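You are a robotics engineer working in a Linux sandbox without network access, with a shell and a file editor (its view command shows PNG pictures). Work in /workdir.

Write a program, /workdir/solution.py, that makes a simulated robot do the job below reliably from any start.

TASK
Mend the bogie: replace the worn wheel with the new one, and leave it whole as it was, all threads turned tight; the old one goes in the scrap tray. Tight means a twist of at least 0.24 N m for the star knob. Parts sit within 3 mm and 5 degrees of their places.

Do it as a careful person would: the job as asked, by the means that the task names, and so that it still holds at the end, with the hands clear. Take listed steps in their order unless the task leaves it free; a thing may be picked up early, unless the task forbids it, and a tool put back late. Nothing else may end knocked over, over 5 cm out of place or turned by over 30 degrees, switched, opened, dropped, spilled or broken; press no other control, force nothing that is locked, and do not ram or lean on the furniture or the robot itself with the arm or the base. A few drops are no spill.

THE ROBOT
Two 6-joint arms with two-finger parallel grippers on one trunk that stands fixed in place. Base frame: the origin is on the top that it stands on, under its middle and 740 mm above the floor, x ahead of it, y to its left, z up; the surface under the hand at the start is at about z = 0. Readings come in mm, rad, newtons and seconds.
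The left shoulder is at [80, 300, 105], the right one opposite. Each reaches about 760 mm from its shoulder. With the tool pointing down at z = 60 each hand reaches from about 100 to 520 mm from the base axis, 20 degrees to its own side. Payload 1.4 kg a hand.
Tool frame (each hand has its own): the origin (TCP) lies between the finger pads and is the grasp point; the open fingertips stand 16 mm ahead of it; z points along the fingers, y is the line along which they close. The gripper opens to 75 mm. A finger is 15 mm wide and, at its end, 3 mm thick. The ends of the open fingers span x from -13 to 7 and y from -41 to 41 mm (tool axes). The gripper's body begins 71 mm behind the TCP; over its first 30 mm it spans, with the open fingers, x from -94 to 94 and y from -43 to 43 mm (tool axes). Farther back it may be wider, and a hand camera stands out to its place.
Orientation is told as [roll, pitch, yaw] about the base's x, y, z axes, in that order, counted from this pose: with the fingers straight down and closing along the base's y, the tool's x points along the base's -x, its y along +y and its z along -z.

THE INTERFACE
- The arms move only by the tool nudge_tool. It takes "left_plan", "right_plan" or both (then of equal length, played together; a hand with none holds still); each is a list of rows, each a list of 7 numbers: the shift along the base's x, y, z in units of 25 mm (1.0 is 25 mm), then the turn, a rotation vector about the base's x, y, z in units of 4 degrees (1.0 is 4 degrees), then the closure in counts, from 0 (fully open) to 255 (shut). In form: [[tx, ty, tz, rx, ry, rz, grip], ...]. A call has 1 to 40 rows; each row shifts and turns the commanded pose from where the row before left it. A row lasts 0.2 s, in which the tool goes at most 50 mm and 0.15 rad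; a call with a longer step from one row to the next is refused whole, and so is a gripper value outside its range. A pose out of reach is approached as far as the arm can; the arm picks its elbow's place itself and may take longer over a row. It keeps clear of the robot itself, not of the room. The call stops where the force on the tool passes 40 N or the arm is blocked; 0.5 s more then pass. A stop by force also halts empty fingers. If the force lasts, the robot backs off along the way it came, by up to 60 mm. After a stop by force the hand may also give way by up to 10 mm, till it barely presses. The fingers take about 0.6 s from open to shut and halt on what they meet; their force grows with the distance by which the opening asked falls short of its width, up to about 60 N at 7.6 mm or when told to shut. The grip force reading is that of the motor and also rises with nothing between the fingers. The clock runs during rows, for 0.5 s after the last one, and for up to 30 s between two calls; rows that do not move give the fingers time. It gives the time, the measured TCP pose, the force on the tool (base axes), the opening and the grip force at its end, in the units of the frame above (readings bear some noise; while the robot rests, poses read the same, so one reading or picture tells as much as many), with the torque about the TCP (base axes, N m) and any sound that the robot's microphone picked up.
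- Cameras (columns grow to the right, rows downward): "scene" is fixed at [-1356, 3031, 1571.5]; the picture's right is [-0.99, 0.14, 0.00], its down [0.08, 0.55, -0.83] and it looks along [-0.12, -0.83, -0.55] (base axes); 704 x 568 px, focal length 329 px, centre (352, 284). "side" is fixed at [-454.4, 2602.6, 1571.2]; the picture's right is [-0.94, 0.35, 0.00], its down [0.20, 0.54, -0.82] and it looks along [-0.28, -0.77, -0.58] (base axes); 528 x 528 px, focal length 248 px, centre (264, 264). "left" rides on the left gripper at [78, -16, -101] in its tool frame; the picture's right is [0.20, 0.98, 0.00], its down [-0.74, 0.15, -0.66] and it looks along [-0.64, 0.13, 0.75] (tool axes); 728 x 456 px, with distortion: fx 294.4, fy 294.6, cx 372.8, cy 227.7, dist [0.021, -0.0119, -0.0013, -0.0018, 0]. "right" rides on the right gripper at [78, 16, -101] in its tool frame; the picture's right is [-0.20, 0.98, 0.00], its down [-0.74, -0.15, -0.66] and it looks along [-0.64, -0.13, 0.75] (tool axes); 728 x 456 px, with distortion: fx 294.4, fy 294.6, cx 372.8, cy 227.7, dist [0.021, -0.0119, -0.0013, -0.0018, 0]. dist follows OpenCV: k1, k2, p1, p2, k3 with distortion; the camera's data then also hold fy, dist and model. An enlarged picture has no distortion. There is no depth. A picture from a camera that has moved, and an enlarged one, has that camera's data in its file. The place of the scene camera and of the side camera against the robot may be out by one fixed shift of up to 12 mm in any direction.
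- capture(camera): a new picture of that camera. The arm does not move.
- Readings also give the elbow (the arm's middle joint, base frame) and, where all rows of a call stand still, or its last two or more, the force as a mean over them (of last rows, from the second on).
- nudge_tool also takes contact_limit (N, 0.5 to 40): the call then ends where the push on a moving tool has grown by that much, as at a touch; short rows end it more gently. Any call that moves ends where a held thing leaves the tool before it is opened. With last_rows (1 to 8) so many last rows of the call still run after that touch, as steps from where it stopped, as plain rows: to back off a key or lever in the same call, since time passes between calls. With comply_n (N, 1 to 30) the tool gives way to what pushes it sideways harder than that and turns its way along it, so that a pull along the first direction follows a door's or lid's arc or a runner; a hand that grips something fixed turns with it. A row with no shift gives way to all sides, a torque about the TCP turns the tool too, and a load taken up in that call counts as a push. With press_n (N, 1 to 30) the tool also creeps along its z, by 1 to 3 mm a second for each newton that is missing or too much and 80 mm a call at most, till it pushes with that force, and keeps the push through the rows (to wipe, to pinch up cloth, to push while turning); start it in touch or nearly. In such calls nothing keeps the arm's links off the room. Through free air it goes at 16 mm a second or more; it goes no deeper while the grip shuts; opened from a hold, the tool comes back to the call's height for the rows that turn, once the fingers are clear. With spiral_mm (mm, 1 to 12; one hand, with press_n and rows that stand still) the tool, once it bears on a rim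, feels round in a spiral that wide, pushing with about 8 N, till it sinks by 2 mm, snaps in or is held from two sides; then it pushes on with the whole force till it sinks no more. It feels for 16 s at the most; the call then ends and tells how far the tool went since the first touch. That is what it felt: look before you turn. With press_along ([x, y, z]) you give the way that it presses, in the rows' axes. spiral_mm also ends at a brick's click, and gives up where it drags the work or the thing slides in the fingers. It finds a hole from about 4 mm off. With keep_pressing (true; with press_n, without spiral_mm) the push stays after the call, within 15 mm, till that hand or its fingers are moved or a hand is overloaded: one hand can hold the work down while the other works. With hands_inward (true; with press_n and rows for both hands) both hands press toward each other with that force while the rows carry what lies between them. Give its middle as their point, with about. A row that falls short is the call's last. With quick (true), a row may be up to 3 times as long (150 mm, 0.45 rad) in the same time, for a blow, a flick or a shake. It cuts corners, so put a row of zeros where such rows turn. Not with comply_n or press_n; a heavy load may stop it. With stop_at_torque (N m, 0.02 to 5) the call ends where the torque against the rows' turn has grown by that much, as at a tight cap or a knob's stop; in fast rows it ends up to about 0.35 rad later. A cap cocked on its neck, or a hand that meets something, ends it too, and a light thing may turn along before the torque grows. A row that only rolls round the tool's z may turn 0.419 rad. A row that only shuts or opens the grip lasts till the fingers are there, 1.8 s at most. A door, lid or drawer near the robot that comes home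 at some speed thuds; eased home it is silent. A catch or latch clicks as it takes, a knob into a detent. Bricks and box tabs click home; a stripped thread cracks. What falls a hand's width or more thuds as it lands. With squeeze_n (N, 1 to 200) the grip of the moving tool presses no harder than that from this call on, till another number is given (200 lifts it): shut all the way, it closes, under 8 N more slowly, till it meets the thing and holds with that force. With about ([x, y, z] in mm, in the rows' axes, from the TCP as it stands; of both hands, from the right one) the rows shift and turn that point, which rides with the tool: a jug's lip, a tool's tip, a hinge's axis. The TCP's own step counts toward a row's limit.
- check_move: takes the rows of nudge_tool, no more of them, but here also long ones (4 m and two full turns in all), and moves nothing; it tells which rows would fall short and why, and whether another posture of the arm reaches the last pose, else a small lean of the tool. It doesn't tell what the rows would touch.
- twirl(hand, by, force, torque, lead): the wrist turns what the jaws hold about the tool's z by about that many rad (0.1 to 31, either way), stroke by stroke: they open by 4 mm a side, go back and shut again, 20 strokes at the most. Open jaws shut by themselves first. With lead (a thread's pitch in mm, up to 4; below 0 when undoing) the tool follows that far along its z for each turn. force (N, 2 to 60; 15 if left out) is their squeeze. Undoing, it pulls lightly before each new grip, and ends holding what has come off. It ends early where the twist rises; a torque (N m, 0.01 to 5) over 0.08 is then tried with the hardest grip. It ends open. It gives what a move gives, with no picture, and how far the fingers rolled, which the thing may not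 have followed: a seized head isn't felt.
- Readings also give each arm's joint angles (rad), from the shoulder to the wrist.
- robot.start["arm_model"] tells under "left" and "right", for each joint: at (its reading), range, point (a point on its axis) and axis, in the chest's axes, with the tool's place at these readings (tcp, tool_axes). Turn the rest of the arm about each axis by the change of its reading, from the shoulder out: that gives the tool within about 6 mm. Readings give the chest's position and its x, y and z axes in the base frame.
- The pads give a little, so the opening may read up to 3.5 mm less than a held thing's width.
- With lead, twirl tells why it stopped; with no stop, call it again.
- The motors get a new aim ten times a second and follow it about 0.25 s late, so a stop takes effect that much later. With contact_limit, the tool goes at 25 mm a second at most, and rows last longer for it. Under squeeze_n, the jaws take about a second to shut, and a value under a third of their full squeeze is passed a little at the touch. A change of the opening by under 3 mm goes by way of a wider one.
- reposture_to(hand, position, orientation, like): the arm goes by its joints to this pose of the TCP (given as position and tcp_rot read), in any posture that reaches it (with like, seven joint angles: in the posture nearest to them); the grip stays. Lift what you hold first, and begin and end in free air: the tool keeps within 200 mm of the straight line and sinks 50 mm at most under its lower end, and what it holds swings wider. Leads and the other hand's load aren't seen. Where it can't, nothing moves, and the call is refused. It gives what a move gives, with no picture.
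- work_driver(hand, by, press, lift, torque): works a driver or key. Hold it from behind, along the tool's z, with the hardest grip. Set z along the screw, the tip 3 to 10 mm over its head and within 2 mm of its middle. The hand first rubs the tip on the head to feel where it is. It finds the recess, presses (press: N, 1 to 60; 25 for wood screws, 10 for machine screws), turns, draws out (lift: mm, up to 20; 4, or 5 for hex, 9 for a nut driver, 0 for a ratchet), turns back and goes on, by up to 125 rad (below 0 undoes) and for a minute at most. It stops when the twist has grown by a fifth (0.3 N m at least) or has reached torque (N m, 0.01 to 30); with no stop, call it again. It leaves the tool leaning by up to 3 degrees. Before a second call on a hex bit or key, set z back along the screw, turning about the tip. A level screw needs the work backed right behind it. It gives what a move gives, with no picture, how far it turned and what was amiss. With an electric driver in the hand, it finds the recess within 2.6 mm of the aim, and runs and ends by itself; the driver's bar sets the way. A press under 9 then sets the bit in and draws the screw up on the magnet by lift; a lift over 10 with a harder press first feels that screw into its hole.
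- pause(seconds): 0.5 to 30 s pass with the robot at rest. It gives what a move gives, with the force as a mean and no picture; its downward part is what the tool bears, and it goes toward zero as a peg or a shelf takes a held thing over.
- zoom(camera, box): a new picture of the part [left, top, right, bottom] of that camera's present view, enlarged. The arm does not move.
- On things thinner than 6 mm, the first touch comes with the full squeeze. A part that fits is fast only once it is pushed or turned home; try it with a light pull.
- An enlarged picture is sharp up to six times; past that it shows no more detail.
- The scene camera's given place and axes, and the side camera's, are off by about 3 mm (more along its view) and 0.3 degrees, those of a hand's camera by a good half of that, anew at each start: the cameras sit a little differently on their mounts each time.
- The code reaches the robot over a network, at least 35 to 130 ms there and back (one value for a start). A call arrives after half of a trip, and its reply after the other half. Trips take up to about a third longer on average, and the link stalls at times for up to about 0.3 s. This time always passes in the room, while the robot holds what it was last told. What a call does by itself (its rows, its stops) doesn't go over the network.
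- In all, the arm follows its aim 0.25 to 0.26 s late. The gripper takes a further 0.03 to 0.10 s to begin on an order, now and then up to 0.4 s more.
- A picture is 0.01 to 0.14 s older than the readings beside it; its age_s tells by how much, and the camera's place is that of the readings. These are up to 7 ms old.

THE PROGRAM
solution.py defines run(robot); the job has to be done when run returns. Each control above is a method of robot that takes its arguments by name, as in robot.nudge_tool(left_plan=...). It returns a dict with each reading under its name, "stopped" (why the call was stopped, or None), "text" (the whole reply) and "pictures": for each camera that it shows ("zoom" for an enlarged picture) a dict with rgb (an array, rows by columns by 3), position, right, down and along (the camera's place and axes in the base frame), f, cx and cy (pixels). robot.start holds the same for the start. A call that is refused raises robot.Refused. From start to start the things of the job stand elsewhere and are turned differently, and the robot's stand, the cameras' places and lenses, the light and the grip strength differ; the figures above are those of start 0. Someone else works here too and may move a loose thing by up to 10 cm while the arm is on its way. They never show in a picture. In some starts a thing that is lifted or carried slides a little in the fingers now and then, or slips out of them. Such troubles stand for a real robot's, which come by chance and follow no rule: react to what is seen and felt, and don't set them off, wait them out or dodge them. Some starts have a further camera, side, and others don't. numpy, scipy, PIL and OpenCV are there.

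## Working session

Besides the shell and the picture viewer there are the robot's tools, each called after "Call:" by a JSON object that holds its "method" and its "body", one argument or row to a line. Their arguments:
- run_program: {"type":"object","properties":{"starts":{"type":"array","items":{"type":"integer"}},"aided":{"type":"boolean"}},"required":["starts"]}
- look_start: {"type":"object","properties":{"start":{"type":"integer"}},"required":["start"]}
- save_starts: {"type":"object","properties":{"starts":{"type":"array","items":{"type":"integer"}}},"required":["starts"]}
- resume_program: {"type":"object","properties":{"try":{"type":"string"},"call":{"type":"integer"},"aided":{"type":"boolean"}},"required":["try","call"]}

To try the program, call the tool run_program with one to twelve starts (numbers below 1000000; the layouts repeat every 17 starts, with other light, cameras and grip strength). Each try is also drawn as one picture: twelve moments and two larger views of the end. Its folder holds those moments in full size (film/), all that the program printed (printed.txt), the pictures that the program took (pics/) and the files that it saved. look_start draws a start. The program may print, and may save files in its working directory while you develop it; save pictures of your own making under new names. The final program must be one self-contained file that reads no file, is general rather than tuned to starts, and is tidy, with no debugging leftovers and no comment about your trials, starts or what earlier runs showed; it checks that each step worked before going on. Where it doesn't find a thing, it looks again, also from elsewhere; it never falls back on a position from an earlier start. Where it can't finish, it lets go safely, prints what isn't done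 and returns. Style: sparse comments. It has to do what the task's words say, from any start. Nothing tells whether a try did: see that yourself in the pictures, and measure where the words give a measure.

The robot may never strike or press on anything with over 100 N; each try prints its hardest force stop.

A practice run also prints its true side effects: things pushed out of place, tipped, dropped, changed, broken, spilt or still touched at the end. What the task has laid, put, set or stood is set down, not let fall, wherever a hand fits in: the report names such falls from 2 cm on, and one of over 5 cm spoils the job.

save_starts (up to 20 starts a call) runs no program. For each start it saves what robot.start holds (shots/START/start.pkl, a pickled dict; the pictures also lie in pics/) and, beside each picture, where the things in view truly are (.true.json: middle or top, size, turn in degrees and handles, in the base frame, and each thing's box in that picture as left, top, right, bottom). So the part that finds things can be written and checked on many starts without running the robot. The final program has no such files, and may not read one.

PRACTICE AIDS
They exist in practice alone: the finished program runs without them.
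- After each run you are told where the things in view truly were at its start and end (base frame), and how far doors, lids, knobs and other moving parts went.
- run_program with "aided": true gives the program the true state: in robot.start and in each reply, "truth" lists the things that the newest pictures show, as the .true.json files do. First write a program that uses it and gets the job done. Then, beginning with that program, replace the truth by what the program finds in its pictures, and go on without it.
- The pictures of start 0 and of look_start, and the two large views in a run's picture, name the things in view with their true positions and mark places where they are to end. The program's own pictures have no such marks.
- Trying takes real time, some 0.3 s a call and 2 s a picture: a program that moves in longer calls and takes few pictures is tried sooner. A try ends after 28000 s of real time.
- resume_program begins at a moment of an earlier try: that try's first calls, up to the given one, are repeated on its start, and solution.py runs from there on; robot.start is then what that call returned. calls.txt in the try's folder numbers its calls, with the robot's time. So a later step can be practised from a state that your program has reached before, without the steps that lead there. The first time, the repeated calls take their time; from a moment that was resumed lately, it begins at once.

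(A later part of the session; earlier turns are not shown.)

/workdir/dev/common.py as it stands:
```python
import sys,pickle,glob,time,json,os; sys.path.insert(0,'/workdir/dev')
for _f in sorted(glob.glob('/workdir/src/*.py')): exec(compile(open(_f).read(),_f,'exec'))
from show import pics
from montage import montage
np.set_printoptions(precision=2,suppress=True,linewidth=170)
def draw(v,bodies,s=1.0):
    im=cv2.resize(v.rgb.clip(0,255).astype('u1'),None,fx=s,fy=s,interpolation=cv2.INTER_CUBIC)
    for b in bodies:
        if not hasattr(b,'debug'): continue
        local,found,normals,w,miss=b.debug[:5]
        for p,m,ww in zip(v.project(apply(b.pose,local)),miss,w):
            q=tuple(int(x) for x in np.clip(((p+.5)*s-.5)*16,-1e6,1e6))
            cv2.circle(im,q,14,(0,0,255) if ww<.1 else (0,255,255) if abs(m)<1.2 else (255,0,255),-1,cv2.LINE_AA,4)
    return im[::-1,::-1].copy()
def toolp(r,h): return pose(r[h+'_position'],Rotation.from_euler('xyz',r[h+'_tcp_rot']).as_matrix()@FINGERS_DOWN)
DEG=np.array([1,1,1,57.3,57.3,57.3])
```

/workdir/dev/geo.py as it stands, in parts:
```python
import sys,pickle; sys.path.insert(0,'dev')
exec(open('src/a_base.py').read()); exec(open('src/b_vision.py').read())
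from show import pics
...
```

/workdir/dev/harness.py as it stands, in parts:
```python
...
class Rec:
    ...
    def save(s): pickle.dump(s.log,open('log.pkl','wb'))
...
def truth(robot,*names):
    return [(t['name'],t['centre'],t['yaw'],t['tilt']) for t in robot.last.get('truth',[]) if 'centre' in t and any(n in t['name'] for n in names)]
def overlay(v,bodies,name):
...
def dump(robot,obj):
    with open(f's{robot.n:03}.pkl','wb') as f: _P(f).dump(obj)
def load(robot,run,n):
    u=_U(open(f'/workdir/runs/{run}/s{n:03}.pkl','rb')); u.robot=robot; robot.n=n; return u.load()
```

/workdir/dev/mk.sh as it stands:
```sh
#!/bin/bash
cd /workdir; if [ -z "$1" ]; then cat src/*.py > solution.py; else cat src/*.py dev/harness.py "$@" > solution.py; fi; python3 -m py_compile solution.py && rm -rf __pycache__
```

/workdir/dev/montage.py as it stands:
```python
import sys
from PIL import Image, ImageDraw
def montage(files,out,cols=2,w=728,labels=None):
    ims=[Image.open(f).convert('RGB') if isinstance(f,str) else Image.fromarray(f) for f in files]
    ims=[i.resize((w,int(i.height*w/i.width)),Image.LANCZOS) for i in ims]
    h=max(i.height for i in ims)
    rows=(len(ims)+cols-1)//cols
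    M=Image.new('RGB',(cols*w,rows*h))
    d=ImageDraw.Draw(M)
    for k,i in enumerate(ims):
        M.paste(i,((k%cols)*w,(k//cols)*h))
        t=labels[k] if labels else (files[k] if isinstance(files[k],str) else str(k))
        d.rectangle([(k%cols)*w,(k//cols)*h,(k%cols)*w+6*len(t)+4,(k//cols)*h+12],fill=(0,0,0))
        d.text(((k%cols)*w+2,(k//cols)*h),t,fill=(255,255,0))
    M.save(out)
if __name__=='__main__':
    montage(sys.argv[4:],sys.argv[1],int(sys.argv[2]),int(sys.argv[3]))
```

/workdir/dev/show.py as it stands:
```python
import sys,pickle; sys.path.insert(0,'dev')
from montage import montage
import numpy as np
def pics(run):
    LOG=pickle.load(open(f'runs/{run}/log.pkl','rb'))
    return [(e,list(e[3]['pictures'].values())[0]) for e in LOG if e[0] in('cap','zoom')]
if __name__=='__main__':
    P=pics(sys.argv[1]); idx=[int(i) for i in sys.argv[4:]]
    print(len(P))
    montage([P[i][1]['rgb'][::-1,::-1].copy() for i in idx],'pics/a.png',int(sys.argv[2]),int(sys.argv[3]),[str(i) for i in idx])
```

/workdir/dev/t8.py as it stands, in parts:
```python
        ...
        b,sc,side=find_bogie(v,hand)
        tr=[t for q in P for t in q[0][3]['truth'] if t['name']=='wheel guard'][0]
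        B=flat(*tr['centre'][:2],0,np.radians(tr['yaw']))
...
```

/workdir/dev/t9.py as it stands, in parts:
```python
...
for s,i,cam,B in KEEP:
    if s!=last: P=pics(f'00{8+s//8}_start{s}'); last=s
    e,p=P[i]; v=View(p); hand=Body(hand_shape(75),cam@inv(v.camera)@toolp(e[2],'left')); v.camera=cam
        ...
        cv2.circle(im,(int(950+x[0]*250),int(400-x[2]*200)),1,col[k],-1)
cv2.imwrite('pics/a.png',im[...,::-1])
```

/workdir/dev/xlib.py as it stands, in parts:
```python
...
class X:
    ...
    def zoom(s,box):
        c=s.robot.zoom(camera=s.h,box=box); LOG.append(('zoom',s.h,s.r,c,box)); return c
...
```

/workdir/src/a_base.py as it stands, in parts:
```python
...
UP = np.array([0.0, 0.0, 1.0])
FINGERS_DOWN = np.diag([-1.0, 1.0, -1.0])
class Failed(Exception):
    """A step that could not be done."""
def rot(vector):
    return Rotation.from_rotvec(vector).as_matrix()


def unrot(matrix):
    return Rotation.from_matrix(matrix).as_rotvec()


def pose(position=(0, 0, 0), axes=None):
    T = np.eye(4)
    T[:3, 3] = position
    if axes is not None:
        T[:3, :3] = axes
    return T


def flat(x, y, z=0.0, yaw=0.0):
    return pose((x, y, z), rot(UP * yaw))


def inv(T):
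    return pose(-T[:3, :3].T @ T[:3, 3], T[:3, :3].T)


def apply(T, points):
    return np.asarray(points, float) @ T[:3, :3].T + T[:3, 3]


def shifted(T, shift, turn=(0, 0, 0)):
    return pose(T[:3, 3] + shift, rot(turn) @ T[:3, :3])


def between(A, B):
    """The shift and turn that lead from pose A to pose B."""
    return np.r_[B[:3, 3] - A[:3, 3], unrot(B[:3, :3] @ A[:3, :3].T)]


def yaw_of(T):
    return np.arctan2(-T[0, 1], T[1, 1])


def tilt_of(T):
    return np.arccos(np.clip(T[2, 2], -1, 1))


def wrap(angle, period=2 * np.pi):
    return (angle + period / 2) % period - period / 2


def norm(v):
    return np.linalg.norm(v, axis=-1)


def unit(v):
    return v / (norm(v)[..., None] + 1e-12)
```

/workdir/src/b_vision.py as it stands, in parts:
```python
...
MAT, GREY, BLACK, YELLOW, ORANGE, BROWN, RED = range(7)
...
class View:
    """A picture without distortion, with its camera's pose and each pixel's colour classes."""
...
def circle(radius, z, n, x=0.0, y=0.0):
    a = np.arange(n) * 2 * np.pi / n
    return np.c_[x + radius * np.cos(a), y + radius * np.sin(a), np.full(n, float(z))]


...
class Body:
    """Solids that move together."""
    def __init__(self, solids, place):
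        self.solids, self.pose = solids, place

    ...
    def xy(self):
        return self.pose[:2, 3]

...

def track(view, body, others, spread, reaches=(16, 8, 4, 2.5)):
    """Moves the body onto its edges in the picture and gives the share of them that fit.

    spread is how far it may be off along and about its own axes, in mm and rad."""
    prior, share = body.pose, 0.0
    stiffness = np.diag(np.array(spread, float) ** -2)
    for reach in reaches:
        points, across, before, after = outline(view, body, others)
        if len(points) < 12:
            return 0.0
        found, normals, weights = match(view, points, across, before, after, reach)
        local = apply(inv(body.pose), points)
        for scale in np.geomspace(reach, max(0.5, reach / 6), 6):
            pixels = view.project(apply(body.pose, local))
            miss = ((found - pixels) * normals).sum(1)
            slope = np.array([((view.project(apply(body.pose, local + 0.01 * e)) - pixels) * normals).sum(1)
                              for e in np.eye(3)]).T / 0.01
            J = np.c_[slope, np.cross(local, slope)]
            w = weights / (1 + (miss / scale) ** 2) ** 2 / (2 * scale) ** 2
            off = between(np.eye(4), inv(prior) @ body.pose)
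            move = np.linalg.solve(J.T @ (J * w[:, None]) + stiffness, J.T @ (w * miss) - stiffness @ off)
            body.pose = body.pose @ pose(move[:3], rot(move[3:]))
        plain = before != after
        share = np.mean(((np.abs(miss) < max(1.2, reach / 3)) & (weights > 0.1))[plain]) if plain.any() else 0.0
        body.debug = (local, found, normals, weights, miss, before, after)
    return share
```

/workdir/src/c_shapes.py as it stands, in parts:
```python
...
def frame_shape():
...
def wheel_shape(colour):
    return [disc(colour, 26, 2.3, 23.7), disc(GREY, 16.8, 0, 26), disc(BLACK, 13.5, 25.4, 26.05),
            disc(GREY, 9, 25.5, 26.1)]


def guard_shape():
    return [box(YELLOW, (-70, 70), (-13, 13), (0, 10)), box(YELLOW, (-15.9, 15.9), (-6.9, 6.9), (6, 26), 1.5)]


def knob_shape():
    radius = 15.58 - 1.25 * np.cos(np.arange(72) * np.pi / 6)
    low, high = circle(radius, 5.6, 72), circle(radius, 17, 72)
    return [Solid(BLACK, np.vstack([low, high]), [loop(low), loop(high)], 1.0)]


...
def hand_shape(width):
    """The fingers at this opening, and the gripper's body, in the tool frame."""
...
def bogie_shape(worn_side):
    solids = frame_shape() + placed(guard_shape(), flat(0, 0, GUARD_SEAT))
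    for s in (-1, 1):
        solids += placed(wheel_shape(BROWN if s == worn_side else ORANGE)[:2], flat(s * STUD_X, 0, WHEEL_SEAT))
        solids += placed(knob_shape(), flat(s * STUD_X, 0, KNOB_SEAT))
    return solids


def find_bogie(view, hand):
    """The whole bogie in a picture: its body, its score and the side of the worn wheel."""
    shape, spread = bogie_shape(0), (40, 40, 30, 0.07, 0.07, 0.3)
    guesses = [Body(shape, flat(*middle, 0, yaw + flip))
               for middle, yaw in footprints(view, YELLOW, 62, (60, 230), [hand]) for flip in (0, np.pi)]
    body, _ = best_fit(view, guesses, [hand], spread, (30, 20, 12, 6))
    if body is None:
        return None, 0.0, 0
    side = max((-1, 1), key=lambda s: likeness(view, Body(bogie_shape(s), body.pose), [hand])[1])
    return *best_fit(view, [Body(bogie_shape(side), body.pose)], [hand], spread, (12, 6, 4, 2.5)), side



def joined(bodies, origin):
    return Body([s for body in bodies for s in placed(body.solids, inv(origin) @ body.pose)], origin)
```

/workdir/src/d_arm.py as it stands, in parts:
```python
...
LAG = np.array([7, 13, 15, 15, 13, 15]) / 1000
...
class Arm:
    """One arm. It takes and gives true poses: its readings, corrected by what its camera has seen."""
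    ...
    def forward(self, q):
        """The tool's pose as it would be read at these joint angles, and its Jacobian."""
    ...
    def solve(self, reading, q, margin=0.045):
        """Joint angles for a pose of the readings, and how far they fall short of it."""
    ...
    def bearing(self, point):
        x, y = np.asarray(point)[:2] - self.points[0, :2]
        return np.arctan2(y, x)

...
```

```bash
cd /workdir && cat >> dev/common.py <<'EOF'
class FakeRobot:
    def __init__(s,start=0): s.start=pickle.load(open(f'/workdir/shots/{start}/start.pkl','rb'))
def log(run): return pickle.load(open(f'/workdir/runs/{run}/log.pkl','rb'))
def pic_of(e):
    p=dict(list(e[3]['pictures'].values())[0]); p['rgb']=cv2.imdecode(p['rgb'],1); return p
EOF
cat > dev/t11.py <<'EOF'
from common import *
a=Arm(FakeRobot(),'left')
def feats(q,aim,T,q0,kinds):
    J=a.forward(q)[1]; R=rot(UP*a.bearing(T[:3,3])); Z=np.zeros((3,3)); F={}
    R=rot(UP*-q[0])
    F['c']=np.block([[R*4,Z],[Z,R*.04]])
    F['t']=np.vstack([T[:3,:3]*2,Z]); F['r']=np.vstack([Z,T[:3,:3]*.01])
    F['j']=J*.03
    F['b']=J*np.clip((aim-q)/LAG*2,-1,1)*.005
    F['e']=J*((aim-q)/LAG)*.005
    F['g']=J*J[2]/250*.02
    F['s']=np.hstack([J*np.sin(q),J*np.cos(q)])*.01
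    return np.hstack([F[k] for k in kinds])
W=np.array([1,1,1,200,200,200])/.5
for st in (0,17):
  D,_=pickle.load(open(f'runs/012_start{st}/D.pkl','rb'))
  y=np.array([between(d[2],d[3]) for d in D])
  for kinds in ['c','j','cb','jb','ctb','cjb','ctrb','ctre','jgb','jtrb','jtrgb','cjtrb','cjtrbs','jbs']:
    A=np.array([feats(d[0],d[1],d[2],d[4],kinds) for d in D])*W[:,None]; Y=y*W
    res=[]
    for i in range(len(D)):
        m=np.arange(len(D))!=i; A2=A[m].reshape(-1,A.shape[2]); x=np.linalg.solve(A2.T@A2+np.eye(A.shape[2]),A2.T@Y[m].ravel()); res.append((Y[i]-A[i]@x)/W)
    print(st,kinds,np.sqrt(np.mean(np.square(res),0))*DEG)
    if kinds in('jb','ctrb','jtrb'): print('   ',x)
L=log('012_start0')
for n in ('nudge_tool','capture'): print(n,sum(e[3]['real'] for e in L if e[1]==n))
EOF
OMP_NUM_THREADS=1 python3 dev/t11.py
```

```text
0 c [1.81 2.67 0.83 0.22 0.21 0.28]
0 j [1.1  2.51 2.07 0.21 0.23 0.28]
0 cb [1.71 2.27 0.88 0.25 0.19 0.37]
0 jb [1.05 2.13 1.82 0.27 0.24 0.32]
    [ 0.49 -1.45  1.02 -1.19  0.22  2.02  0.31  0.82 -0.   -0.22 -0.71  0.66]
0 ctb [1.04 2.03 0.85 0.23 0.19 0.32]
0 cjb [1.01 2.16 0.59 0.24 0.19 0.31]
0 ctrb [1.03 2.01 0.85 0.2  0.18 0.33]
    [-0.17 -0.64  0.13  0.26 -1.26  1.04 -0.71 -0.8  -0.01  0.11  0.32 -0.4   0.31  0.34  0.1  -0.29 -0.68  0.64]
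0 ctre [1.06 2.03 0.85 0.18 0.18 0.31]
0 jgb [1.02 2.06 1.27 0.3  0.34 0.32]
0 jtrb [0.99 1.93 1.91 0.23 0.24 0.3 ]
    [ 0.52 -1.55  0.75 -0.86  0.22  1.84 -0.57  0.16  1.32  0.06  0.19 -0.65  0.22  0.81 -0.04 -0.26 -0.58  0.65]
0 jtrgb [0.91 1.91 1.27 0.23 0.35 0.29]
0 cjtrb [0.95 1.98 0.58 0.19 0.18 0.3 ]
0 cjtrbs [0.71 1.33 0.59 0.18 0.18 0.4 ]
0 jbs [0.81 1.25 1.19 0.24 0.3  0.45]
17 c [1.79 2.67 0.84 0.3  0.31 0.26]
17 j [1.14 2.49 2.09 0.3  0.32 0.26]
17 cb [1.69 2.3  0.86 0.32 0.33 0.38]
17 jb [1.07 2.14 1.85 0.34 0.37 0.35]
    [ 0.5  -1.37  0.95 -1.11  0.22  1.98  0.4   0.71 -0.   -0.24 -0.48  0.53]
17 ctb [0.98 2.02 0.83 0.31 0.33 0.34]
17 cjb [1.   2.2  0.69 0.31 0.32 0.34]
17 ctrb [0.95 2.   0.84 0.19 0.2  0.34]
    [-0.17 -0.64  0.23  0.26 -1.25  1.07 -0.75 -0.79  0.16  0.18  0.72 -0.18  0.34  0.27  0.1  -0.31 -0.58  0.5 ]
17 ctre [0.98 1.97 0.84 0.2  0.19 0.33]
17 jgb [1.17 2.15 1.39 0.33 0.41 0.35]
17 jtrb [0.93 1.95 2.01 0.22 0.29 0.32]
    [ 0.53 -1.53  0.83 -0.93  0.22  1.82 -0.59  0.15  0.96  0.11  0.59 -0.64  0.25  0.75 -0.03 -0.25 -0.5   0.49]
17 jtrgb [0.87 1.95 1.45 0.25 0.37 0.31]
17 cjtrb [0.86 2.01 0.69 0.19 0.2  0.32]
17 cjtrbs [0.59 1.42 0.71 0.18 0.21 0.42]
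17 jbs [0.81 1.36 1.24 0.31 0.4  0.48]
nudge_tool 62.67525243759155
capture 47.674628019332886
```

```bash
cd /workdir && cat > dev/t12.py <<'EOF'
from common import *
a=Arm(FakeRobot(),'left')
Ds=[pickle.load(open(f'runs/012_start{st}/D.pkl','rb'))[0] for st in (0,17,34,51)]
y=np.mean([[between(d[2],d[3]) for d in D] for D in Ds],0); D=Ds[0]
for i in np.argsort([d[0][0] for d in D]):
    q,aim,T,_,q0=D[i]; R=rot(UP*-q[0]); e=y[i].copy(); e[:3]-=T[:3,:3]@[-1.4,-1.6,0]
    print(q,T[:3,3].round(),np.sign(aim-q).astype(int),(e.reshape(2,3)@R).ravel()*DEG)
EOF
OMP_NUM_THREADS=1 python3 dev/t12.py
```

```text
[-0.05 -0.42  2.2   1.4   1.57  1.69] [221. 264. 113.] [-1 -1  1  1 -1  1] [ 0.8   1.92  1.12  0.25 -3.07  2.25]
[ 0.05  0.01  1.83  1.36  1.56 -0.13] [278. 294. 124.] [-1 -1  1 -1 -1 -1] [-2.02  0.74  0.28  0.65 -2.54  2.41]
[ 0.05 -0.14  2.    1.33  1.57  1.36] [272. 245. 113.] [-1  1 -1 -1  1  1] [-0.9  -0.17  0.73  0.06 -2.98  2.33]
[ 0.08 -0.14  1.9   1.42  1.57  0.01] [240. 284. 139.] [-1 -1  1  1 -1 -1] [-1.2   0.47  0.34  0.69 -2.64  2.27]
[0.08 0.   1.83 1.36 1.56 0.52] [279. 258. 125.] [-1  1 -1  1 -1 -1] [-0.93 -0.41 -0.15  0.37 -2.65  2.29]
[0.12 0.03 1.84 1.34 1.57 1.44] [312. 226. 116.] [-1  1  1 -1  1 -1] [-0.81 -1.56  0.25  0.49 -3.1   2.22]
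[ 0.13 -0.34  2.08  1.45  1.57  1.13] [206. 241. 134.] [-1 -1  1  1  1 -1] [-0.37 -0.97  1.08  0.17 -2.73  2.28]
[ 0.17 -0.22  2.03  1.38  1.58  0.57] [220. 250. 125.] [-1 -1  1  1  1 -1] [-0.8  -1.39  0.08  0.31 -2.76  2.44]
[ 0.17 -0.09  1.86  1.42  1.55 -0.91] [272. 296. 138.] [-1 -1  1  1  1 -1] [-0.27  0.36  2.14  0.96 -2.32  2.29]
[ 0.18 -0.28  2.13  1.35  1.56  0.66] [203. 245. 111.] [ 1  1  1 -1 -1 -1] [-1.46  0.01 -0.12  0.45 -2.56  2.46]
[ 0.24 -0.12  1.96  1.34  1.56 -0.83] [262. 281. 120.] [-1 -1  1 -1 -1 -1] [-1.9  -1.12  0.88  1.19 -2.57  2.65]
[0.3  0.02 1.79 1.37 1.57 1.29] [290. 183. 130.] [ 1  1 -1  1 -1 -1] [-0.64 -2.14  0.69  0.46 -2.87  2.73]
[ 0.37 -0.26  2.1   1.34  1.56 -0.9 ] [227. 269. 113.] [-1 -1  1  1  1  1] [-1.09 -1.48  1.02  0.75 -2.56  2.59]
[0.44 0.03 1.74 1.42 1.56 1.44] [280. 147. 139.] [-1  1 -1  1 -1  1] [-0.33 -4.8   1.26  0.33 -3.13  2.54]
[ 0.45  0.13  1.77  1.29  1.55 -0.26] [291. 199. 108.] [ 1  1 -1 -1 -1 -1] [-2.04 -2.35 -0.49  0.66 -2.54  2.74]
[ 0.47 -0.33  2.18  1.36  1.56  1.42] [187. 186. 107.] [ 1  1 -1 -1 -1 -1] [ 0.04 -2.65  1.18  0.23 -2.68  2.4 ]
[ 0.5   0.14  1.67  1.38  1.57 -0.03] [281. 179. 129.] [-1  1 -1  1  1 -1] [-1.27 -4.92 -0.89  0.41 -2.67  2.16]
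[ 0.55 -0.19  2.05  1.35  1.56  0.78] [194. 181. 115.] [ 1  1 -1 -1 -1  1] [-0.58 -4.99  1.22  0.62 -2.07  2.99]
[ 0.55 -0.39  2.1   1.47  1.56 -1.86] [229. 243. 132.] [-1 -1  1  1  1 -1] [ 0.06 -3.68  2.03  0.78 -3.12  2.28]
[ 0.56 -0.1   1.94  1.35  1.56  0.11] [218. 194. 122.] [ 1  1 -1 -1 -1  1] [-1.13 -3.8   0.02  0.55 -2.32  2.68]
[ 0.56 -0.07  1.89  1.37  1.56 -1.71] [292. 205. 125.] [-1  1 -1 -1  1  1] [-0.14 -3.31  1.41  0.47 -2.55  2.58]
[ 0.56  0.03  1.84  1.31  1.56 -1.54] [309. 193. 113.] [ 1  1 -1 -1  1  1] [-0.77 -2.62  1.15  0.55 -2.69  2.86]
[ 0.57  0.16  1.71  1.31  1.56 -1.38] [330. 175. 111.] [ 1  1 -1 -1  1  1] [-1.14 -2.66  1.03  0.66 -2.7   2.98]
[ 0.6  -0.03  1.92  1.3   1.55 -0.49] [246. 193. 112.] [ 1  1 -1 -1 -1  1] [-1.37 -3.48 -0.17  0.76 -2.36  2.96]
[ 0.61 -0.09  1.93  1.36  1.56 -0.72] [241. 208. 122.] [ 1  1 -1  1  1  1] [-0.46 -3.97 -0.21  0.67 -2.62  2.89]
[ 0.65  0.07  1.81  1.31  1.56 -0.83] [277. 174. 112.] [ 1  1 -1 -1  1  1] [-0.82 -3.81 -0.19  0.76 -2.49  2.67]
[ 0.65 -0.06  1.89  1.37  1.57 -0.17] [223. 184. 126.] [ 1 -1 -1  1  1  1] [-0.12 -5.24 -0.49  0.52 -2.42  2.95]
[0.68 0.13 1.69 1.36 1.56 0.43] [248. 124. 125.] [ 1  1 -1  1  1  1] [-0.02 -6.21 -0.21  0.24 -2.63  2.76]
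[ 0.69  0.18  1.67  1.33  1.56 -1.  ] [304. 146. 113.] [ 1  1 -1  1  1 -1] [-0.39 -4.74 -0.03  0.82 -2.83  2.68]
[ 0.69 -0.1   1.96  1.33  1.56 -1.28] [256. 190. 115.] [ 1 -1  1  1 -1 -1] [ 0.25 -4.38  0.56  0.93 -2.91  2.6 ]
[0.79 0.06 1.75 1.37 1.56 0.35] [214. 122. 131.] [ 1  1 -1  1  1 -1] [ 0.59 -6.83 -0.    0.21 -2.54  2.69]
[ 0.84  0.01  1.83  1.35  1.56 -1.69] [268. 129. 119.] [ 1  1 -1  1  1 -1] [ 2.11 -6.07 -0.61  0.61 -2.81  2.93]
```

```bash
cd /workdir && sed -i "s/    return np.hstack(\[F\[k\]/    F['w']=np.vstack([np.eye(3)*10,Z]); F['W']=np.vstack([np.cross(np.eye(3),T[:3,3]-a.points[0]).T,np.eye(3)])*.02\n&/; s/for kinds in \[.*\]:/for kinds in ['jw','jwb','jwWb','jwtrb','jwtre','jwWtrb','jwWtrgb','cwtrb','cjwtrb','cjwtr']:/; s/if kinds in(.*):/if kinds in('jwtrb','jwWtrb','jwWtrgb'):/" dev/t11.py && OMP_NUM_THREADS=1 python3 dev/t11.py
```

```text
0 jw [0.57 0.77 0.7  0.22 0.21 0.28]
0 jwb [0.51 0.4  0.66 0.21 0.18 0.15]
0 jwWb [0.49 0.4  0.6  0.21 0.18 0.15]
0 jwtrb [0.52 0.39 0.68 0.17 0.17 0.16]
    [ 0.2  -0.06 -0.34 -1.27  0.24  1.56 -1.18  0.26 -0.11 -0.09 -0.09 -0.12  0.05  0.26 -0.5  -0.63  0.16 -0.09 -0.27 -0.37  0.35]
0 jwtre [0.56 0.48 0.7  0.17 0.17 0.16]
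0 jwWtrb [0.49 0.38 0.61 0.17 0.18 0.16]
    [ 0.1  -0.13 -0.36 -1.24  0.04  1.5  -1.15  0.35 -0.14  0.32 -0.03 -0.07 -0.1  -0.05 -0.19 -0.02  0.28 -0.49 -0.6   0.07  0.   -0.3  -0.34  0.35]
0 jwWtrgb [0.5  0.39 0.55 0.17 0.18 0.15]
    [ 0.1  -0.16 -0.67 -1.32  0.05  1.5  -1.16  0.34 -0.11  0.3  -0.02 -0.07 -0.05 -0.06 -0.17 -0.02  0.34 -0.49  0.   -0.07 -0.56  0.4  -0.16  0.62 -0.61  0.04 -0.   -0.3
 -0.34  0.35]
0 cwtrb [0.51 0.43 0.84 0.18 0.17 0.16]
0 cjwtrb [0.51 0.39 0.58 0.17 0.17 0.16]
0 cjwtr [0.55 0.73 0.57 0.2  0.21 0.28]
17 jw [0.66 0.7  0.79 0.3  0.31 0.26]
17 jwb [0.54 0.48 0.76 0.3  0.31 0.17]
17 jwWb [0.51 0.46 0.75 0.29 0.31 0.17]
17 jwtrb [0.47 0.48 0.82 0.18 0.2  0.18]
    [ 0.19  0.01  0.04 -1.71  0.24  1.5  -1.22  0.25  0.28 -0.14 -0.07  0.09  0.1   0.66 -0.48 -0.67  0.09 -0.06 -0.23 -0.33  0.09]
17 jwtre [0.48 0.46 0.82 0.18 0.19 0.21]
17 jwWtrb [0.44 0.45 0.78 0.17 0.2  0.18]
    [ 0.1  -0.13  0.03 -1.7   0.06  1.45 -1.21  0.34  0.26  0.34  0.1  -0.07 -0.16 -0.04  0.01  0.04  0.72 -0.48 -0.65  0.02  0.04 -0.26 -0.29  0.1 ]
17 jwWtrgb [0.45 0.47 0.69 0.17 0.2  0.18]
    [ 0.09 -0.07 -0.52 -1.83  0.08  1.45 -1.24  0.34  0.33  0.31  0.09 -0.06  0.05 -0.05  0.11  0.05  0.93 -0.47  0.    0.03 -0.99  0.48 -0.68  0.62 -0.67  0.02  0.02 -0.26
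 -0.27  0.09]
17 cwtrb [0.43 0.45 0.84 0.18 0.19 0.18]
17 cjwtrb [0.43 0.44 0.69 0.18 0.19 0.18]
17 cjwtr [0.57 0.65 0.68 0.21 0.21 0.27]
nudge_tool 62.67525243759155
capture 47.674628019332886
```

```bash
cd /workdir
cat > dev/t13.py <<'EOF'
from common import *
im=np.full((1600,1600,3),255,'u1')
for s in range(16):
    P=pics(f'00{8+s//8}_start{s}'); T={}
    for q in P:
        for t in q[0][3]['truth']:
            if 'centre' in t: T[(t['name'],tuple(t['centre']))]=t
    for f in glob.glob(f'shots/{s}/pics/*.true.json'):
        j=json.load(open(f)); j=j if isinstance(j,list) else j.get('things',[])
        for t in j:
            if 'centre' in t: T[(t['name'],tuple(t['centre']))]=t
    o=np.array([s%4*400+240,s//4*400+330])
    px=lambda p: tuple(int(v) for v in o+np.array([-p[1],-p[0]])*.36)
    for t in T.values():
        if norm(np.array(t['centre'][:2]))>1100: continue
        c=apply(flat(*t['centre'][:2],0,np.radians(t['yaw'])),np.array([[1,1,0],[1,-1,0],[-1,-1,0],[-1,1,0]])*np.array(t['size'])/2)
        cv2.polylines(im,[np.array([px(p) for p in c])],True,(255,0,0) if 'tray' in t['name'] else (0,0,255) if 'leaf' in t['name'] else (0,0,0))
        if t['name'] not in('wheel','worn wheel','wheel guard','star knob','scrap tray','leaflet'): print(s,t)
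        if t['name']=='wheel guard':
            c=apply(flat(*t['centre'][:2],0,np.radians(t['yaw'])),[[125,50,0],[125,-22,0],[-125,-22,0],[-125,50,0]]); cv2.polylines(im,[np.array([px(p) for p in c])],True,(120,120,120))
    cv2.circle(im,px((0,0)),18,(0,150,0)); cv2.putText(im,str(s),px((-100,0)),0,.6,(0,0,0))
    for y in(300,-300): cv2.circle(im,px((60,y)),14,(0,150,0)); cv2.ellipse(im,px((60,y)),(160,160),0,180,360,(200,230,200))
cv2.imwrite('pics/a.png',im[...,::-1])
EOF
OMP_NUM_THREADS=1 python3 dev/t13.py
```

```text
(no output)
```

View /workdir/pics/a.png

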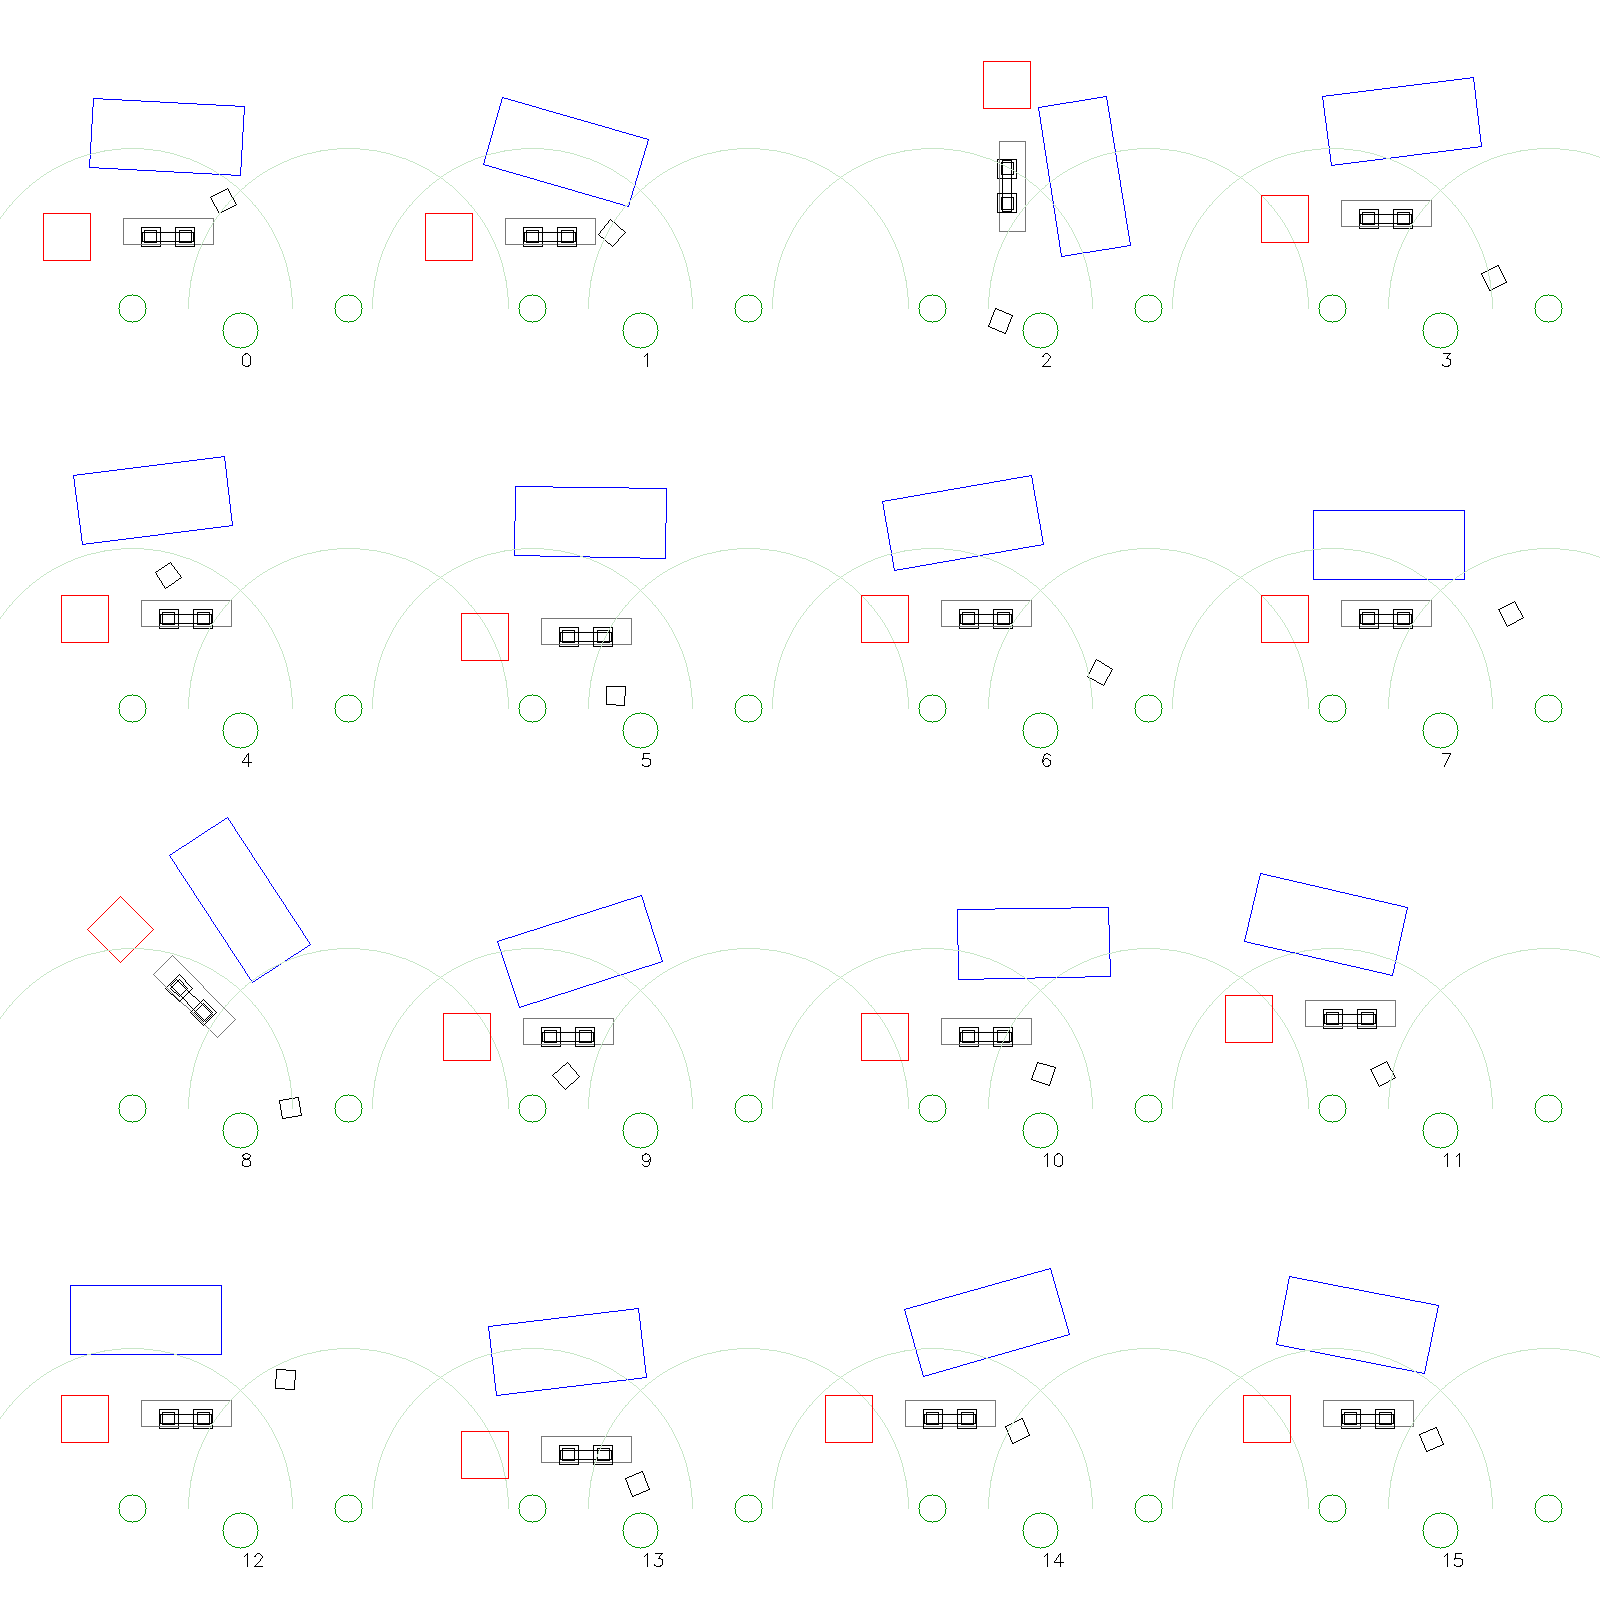

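```bash
cd /workdir && cat > src/d_arm.py <<'EOF'

# ---------------------------------------------------------------- the arms

JOINTS = [0, 1, 3, 4, 5, 6]
# How far friction lets each joint trail its aim, in rad.
LAG = np.array([7, 13, 15, 15, 13, 15]) / 1000
CAMERA_MOUNTS = {"left": pose((77.7, -16.0, -100.4), rot((-0.5996, -0.4882, 1.3041))),
                 "right": pose((77.7, 16.0, -100.4), rot((-0.5151, -0.6325, 1.6901)))}
WIDE_OPEN = 75.0
PADS = np.array([0.0, 0.0, 10.0])


class Arm:
    """One arm. It takes and gives true poses: its readings, corrected by what its camera has seen."""

    def __init__(self, robot, side):
        self.robot, self.side = robot, side
        model = {key: np.array(value) for key, value in robot.start["arm_model"][side].items()}
        chest = pose(robot.start["chest position"], np.array(robot.start["chest axes"]).T)
        self.rest, self.limits = model["at"][JOINTS], model["range"][JOINTS].T + [[0.04], [-0.04]]
        self.limits[0, 2] = 0.55
        self.points = apply(chest, model["point"][JOINTS])
        self.axes = unit(model["axis"][JOINTS] @ chest[:3, :3].T)
        self.home = chest @ pose(model["tcp"], rot(unrot(model["tool_axes"].T)))
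        self.mount, self.opening = CAMERA_MOUNTS[side], WIDE_OPEN
        # A Kalman filter's state: the joints' offsets, their backlash, and the shift of the shoulder.
        self.flaws = np.zeros(15)
        self.doubt = doubt(0.05, 0.02, 0.02, 0.05, 0.03, 0.05, *[0.003] * 6, 20, 20, 8)
        self.residue, self.heading = np.zeros(6), np.zeros(6)
        self.note(robot.start)
        self.aim = self.q.copy()

    def forward(self, q):
        """The tool's pose at these joint angles, and its Jacobian."""
        T, axes, points = np.eye(4), np.zeros((6, 3)), np.zeros((6, 3))
        for i, R in enumerate(rot(self.axes * (q - self.rest)[:, None])):
            axes[i], points[i] = T[:3, :3] @ self.axes[i], apply(T, self.points[i])
            T = T @ pose(self.points[i] - R @ self.points[i], R)
        T = T @ self.home
        return T, np.vstack([np.cross(axes, T[:3, 3] - points).T, axes.T])

    def truly(self, q):
        T, J = self.forward(q + self.flaws[:6] + self.flaws[6:12] * self.heading)
        return shifted(T, self.flaws[12:] + self.residue[:3], self.residue[3:]), J

    @property
    def tool(self):
        return self.truly(self.q)[0]

    def uncertainty(self):
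        """How the flaws move the tool, and the covariance of its pose."""
        J = self.truly(self.q)[1]
        H = np.hstack([J, J * self.heading, np.eye(6, 3)])
        return H, H @ self.doubt @ H.T + doubt(0.9, 0.9, 0.9, 0.005, 0.005, 0.005)

    def correct(self, tool, covariance):
        """Learns from the pose at which a picture shows the tool to be."""
        self.residue = np.zeros(6)
        H, expected = self.uncertainty()
        gain = self.doubt @ H.T @ np.linalg.inv(expected)
        self.flaws = self.flaws + gain @ between(self.tool, tool)
        self.doubt = self.doubt - gain @ (expected - covariance) @ gain.T + doubt(*[3e-4] * 6, *[0] * 6, *[0.1] * 3)
        self.residue = between(self.tool, tool)

    def solve(self, target, q, model=None):
        """Joint angles for a pose, and how far they fall short of it."""
        weights = np.array([1, 1, 1, 200, 200, 200])
        for _ in range(20):
            T, J = (model or self.truly)(q)
            miss, J = between(T, target) * weights, J * weights[:, None]
            if norm(miss) < 0.05:
                break
            step = np.linalg.solve(J.T @ J + 25 * np.eye(6), J.T @ miss)
            q = q + step * min(1, 0.5 / np.abs(step).max())
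            q = q if model else np.clip(q, *self.limits)
        return q, norm(miss)

    def bearing(self, point):
        x, y = np.asarray(point)[:2] - self.points[0, :2]
        return np.arctan2(y, x)

    def leaned(self, target, angle):
        """The pose with the fingers tipped away from the shoulder, about their pads."""
        bearing = self.bearing(target[:3, 3])
        R = rot(angle * np.array([np.sin(bearing), -np.cos(bearing), 0])) @ target[:3, :3]
        return pose(apply(target, PADS) - R @ PADS, R)

    def posture(self, target, lean=0.0):
        """Joint angles that reach a pose, leaning no more than the reach demands, or None."""
        bearing = self.bearing(target[:3, 3])
        seed = self.rest.copy()
        seed[[0, 5]] = self.axes[0, 2] * bearing, np.clip(wrap(yaw_of(target) - bearing), -1.9, 1.9)
        best, low, high = None, 0.0, lean
        for attempt in range(9):
            angle = (low, high)[attempt] if attempt < 2 else (low + high) / 2
            q, miss = self.solve(self.leaned(target, angle), seed)
            if miss < 0.3:
                best, high, seed = q, angle, q
            else:
                low = angle
            if high - low < 0.004:
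                break
        return best

    def note(self, reply):
        def read(name):
            return np.array(reply[f"{self.side}_{name}"], float)

        reading = pose(read("position"), Rotation.from_euler("xyz", read("tcp_rot")).as_matrix() @ FINGERS_DOWN)
        self.q = self.solve(reading, read("joint angles")[JOINTS], self.forward)[0]
        self.width, self.force, self.torque = float(read("width")), read("ft_force"), read("ft_torque")

    def send(self, aims, **options):
        """Plays joint aims as rows. Tells whether all of them ran."""
        rows, last = [], self.forward(self.aim)[0]
        closure = round(255 * (1 - self.opening / WIDE_OPEN))
        for q in aims:
            T = self.forward(q)[0]
            step, last = between(last, T), T
            parts = int(max(norm(step[:3]) / 48, norm(step[3:]) / (0.44 if options.get("quick") else 0.145))) + 1
            rows += [(np.r_[step[:3] / 25, np.degrees(step[3:]) / 4] / parts).round(5).tolist() + [closure]] * parts
        self.aim = aims[-1].copy()
        for first in range(0, len(rows), 40):
            reply = self.robot.nudge_tool(**{f"{self.side}_plan": rows[first:first + 40]}, **options)
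            self.note(reply)
            if reply["stopped"] or "out of reach" in reply["text"] or "would meet" in reply["text"]:
                self.aim = self.q.copy()
                return False
        return True

    def follow(self, path, opening=None, touching=False, **options):
        """Sets the fingers, then goes through joint angles, each aim ahead by what friction and backlash take."""
        aims, lead, heading, last = [], np.zeros(6), self.heading, self.q
        if opening is not None:
            aims, self.opening = [self.aim], opening
        for q in path:
            lead = np.clip(lead + (q - last) / 0.002, -1, 1)
            heading, last = np.where(np.abs(lead) > 0.9, lead, heading), q
            goal = q + self.flaws[6:12] * (self.heading - heading)
            aims.append(goal + lead * LAG)
        before = self.q
        done = self.send(aims, **options)
        self.heading = heading
        if done and path and not touching:
            self.aim += 0.3 * (np.abs(self.q - before) > 0.004) * (self.q - goal)
            self.aim = np.clip(self.aim, self.q - 3 * LAG, self.q + 3 * LAG)
        return done

    def route(self, target, stride=35.0, lean=0.0, start=None, swing=0.13):
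        """Joint angles along the straight way to a pose, in steps of stride mm or swing rad, easing in."""
        start = self.q if start is None else start
        goal = self.posture(target, lean)
        if goal is None:
            raise Failed("a place is out of the arm's reach")
        here, there = (self.truly(q)[0][:3, 3] for q in (start, goal))
        count = int(max(norm(there - here) / stride, np.abs(goal - start).max() / swing)) + 1
        path = []
        for share in np.r_[np.arange(1, count), count - 0.25] / count:
            q = start + share * (goal - start)
            straight, miss = self.solve(pose(here + share * (there - here), self.truly(q)[0][:3, :3]), q)
            path.append(straight if miss < 10 else q)
        return path + [goal]

    def move(self, target, stride=35.0, lean=0.0, **options):
        return self.follow(self.route(target, stride, lean), **options)

    def trim(self, target, point):
        """Brings a point of the tool over its place at the target with the wrist alone, which sticks least."""
        tool, J = self.truly(self.q)
        J = J[:, 3:]
        J[:3] += np.cross(J[3:].T, tool[:3, :3] @ point).T
        miss = np.r_[(apply(target, point) - apply(tool, point))[:2], between(tool, target)[5]]
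        self.follow([self.q + np.r_[0, 0, 0, np.linalg.solve(J[[0, 1, 5]], miss)]])

    def settle(self, target, sideways=1.5, height=4.0, point=PADS):
        """Works off what friction has left of the way. Tells whether the point is within the tolerances."""
        for _ in range(8):
            miss, turn = apply(target, point) - apply(self.tool, point), between(self.tool, target)[3:]
            if abs(miss[2]) > height or norm(miss[:2]) > 4 or norm(turn[:2]) > 0.035:
                self.move(target, lean=0.05)
            elif norm(miss[:2]) > sideways or abs(turn[2]) > sideways / 60:
                self.trim(target, point)
            else:
                return True
        return False

    def picture(self, box=None):
        if box is None:
            view = View(self.robot.capture(camera=self.side)["pictures"][self.side])
        else:
            view = View(self.robot.zoom(camera=self.side, box=box)["pictures"]["zoom"])
        view.camera = self.tool @ self.mount
        return view

    def hand(self):
        return Body(hand_shape(self.width), self.tool)

EOF
python3 - <<'EOF'
s=open('src/a_base.py').read()
s=s.rstrip('\n')+'''


def doubt(*spreads):
    return np.diag(np.square(np.array(spreads, float)))

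'''
open('src/a_base.py','w').write(s)
s=open('src/b_vision.py').read()
s=s.replace('''def track(view, body, others, spread, reaches=(16, 8, 4, 2.5)):''','''def track(view, body, others, spread, reaches=(16, 8, 4, 2.5)):''')
s=s.replace("spread is how far it may be off along and about its own axes, in mm and rad.","spread is the covariance of its pose along and about its own axes, in mm and rad.")
s=s.replace("stiffness = np.diag(np.array(spread, float) ** -2)","stiffness = np.linalg.inv(spread)")
s=s.replace("** 2 / (2 * scale) ** 2","** 2 / (1 + 1.5 * scale) ** 2")
s=s.replace('''            move = np.linalg.solve(J.T @ (J * w[:, None]) + stiffness, J.T @ (w * miss) - stiffness @ off)
''','''            body.spread = np.linalg.inv(J.T @ (J * w[:, None]) + stiffness)
            move = body.spread @ (J.T @ (w * miss) - stiffness @ off)
''')
s=s.replace("self.solids, self.pose = solids, place","self.solids, self.pose, self.spread = solids, place, None")
open('src/b_vision.py','w').write(s)
s=open('src/c_shapes.py').read()
s=s.replace("bogie_shape(0), (40, 40","bogie_shape(0), doubt(40, 40")
open('src/c_shapes.py','w').write(s)
EOF
cat > dev/y0.py <<'EOF'
CLOSE=[130,0,610,300]
def down(x,y,z,yaw): return pose((x,y,z),rot(UP*yaw)@FINGERS_DOWN)
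def run(robot):
    robot=Rec(robot)
    try: main(robot)
    finally: robot.save()
class S:
    def __init__(s,robot):
        s.robot=robot
        s.B=B=flat(259,200,0,-np.pi/2); s.a=a=Arm(robot,'left')
        s.fixed=[Body(frame_shape(),B),Body(wheel_shape(ORANGE),B@flat(-48,0,25)),Body(wheel_shape(BROWN),B@flat(48,0,25)),Body(guard_shape(),B@flat(0,0,52))]
        s.knobs=[Body(knob_shape(),B@flat(k*48,0,62)) for k in (1,-1)]; s.loose=list(s.knobs)
        a.move(down(290,250,140,0)); a.move(down(280,200,135,0))
        v=a.picture([250,130,490,280]); h=a.hand(); track(v,h,[],doubt(*[1.6]*3+[.003]*3),(16,8,4,2.5)); a.mount=inv(h.pose)@v.camera
        s.look(None,(30,20,12,6,3))
        for T in (down(240,260,125,1),down(240,150,125,-1.5)): a.move(T); s.look(None)
        s.guard=s.fixed.pop(); s.loose.append(s.guard)
    def look(s,box=CLOSE,reaches=(16,8,4,2.5),part=None,spread=(.3,.3,3,.01,.01,.5)):
        a=s.a; a.residue*=0; v=a.picture(box); P=pose(a.tool[:3,3]); anc=joined(s.fixed,P); T0=a.tool
        sh=track(v,anc,s.loose+[a.hand()],a.uncertainty()[1],reaches)
        fix=P@inv(anc.pose); v.camera=fix@v.camera; a.correct(fix@a.tool,anc.spread)
        o=''
        if part is not None:
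            s2=track(v,part,[b for b in s.fixed+s.loose if b is not part]+[a.hand()],doubt(*spread),(12,6,4,2.5)); o=f'part {s2:.2f} {part.pose[:3,3]} yaw {np.degrees(yaw_of(part.pose)):.1f} tilt {np.degrees(tilt_of(part.pose)):.1f}'
        print('look',s.robot.n,round(sh,2),(between(T0,a.tool)*DEG).round(1),o)
        overlay(v,[anc,part],f'o{s.robot.n:03}.png'); return v
EOF
cat > dev/y4.py <<'EOF'
def undo(s,K):
    a=s.a; robot=s.robot; k=K.xy.copy(); az=a.bearing(k)
    def at(spin,z): return down(*k,z,az+spin)@pose((2,0,0))
    z=84; turned=0
    sp=[x for x in np.arange(-2.4,2.4,.03) if a.posture(at(x,z)) is not None]; lo,hi=min(sp)+.03,max(sp)-.03; print(lo,hi)
    a.opening=48; a.move(at(0,z+25))
    for i in range(14):
        up=a.route(shifted(a.tool,(0,0,z+20-a.tool[2,3])))[-1:]
        back=a.route(at(lo,z+20),start=up[-1],swing=.36)
        a.follow(up+back+a.route(at(lo,z),12,start=back[-1]),48,quick=True)
        e0=between(at(lo,z),a.tool)*DEG; y0=yaw_of(a.tool); held=inv(a.tool)@K.pose
        rise=(hi-lo)/2/np.pi*1.25; z+=rise
        path=[a.posture(at(lo+f*(hi-lo),z-(1-f)*rise)) for f in np.r_[.02,np.linspace(0,1,14)[1:-1],.98,1]]
        a.follow(path+[a.posture(at(hi,z+7))],0,True,quick=True); e1=between(at(hi,z),a.tool)*DEG
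        d=(yaw_of(a.tool)-y0)%(2*np.pi); turned+=d; K.pose=K.pose@flat(0,0,rise,d)
        print(i,robot.last['clock'],e0.round(1),e1.round(1),a.force,a.width,round(turned/2/np.pi,2),[t[1:3] for t in truth(robot,'knob') if norm(t[1][:2]-k)<9])
        if e1[2]-e0[2]>4.5: break
    a.move(at(hi,118)); a.move(at(-az,118)); K.pose=a.tool@held; s.look(part=K,spread=(3,3,3,.05,.05,.3)); print(truth(robot,'knob')); s.held=inv(a.tool)@K.pose
def put(s,K,x,y,z=0,op=48,yaw=None):
    a=s.a; T=flat(x,y,z,yaw_of(K.pose) if yaw is None else yaw)@inv(s.held)
    a.move(shifted(T,(0,0,a.tool[2,3]-T[2,3]))); a.move(shifted(T,(0,0,8))); a.move(shifted(T,(0,0,-3)),5,touching=True); print('put',(between(T,a.tool)*DEG).round(1),a.force)
    a.follow(a.route(shifted(T,(0,0,115-T[2,3]))),op); K.pose=T@s.held
def main(robot):
    s=S(robot); a=s.a
    undo(s,s.knobs[0]); dump(robot,s); put(s,s.knobs[0],150,40)
    undo(s,s.knobs[1]); dump(robot,s); put(s,s.knobs[1],220,0); a.move(down(259,200,125,0)); s.look(); dump(robot,s)
EOF
dev/mk.sh dev/y0.py dev/y4.py
```

```text
(no output)
```

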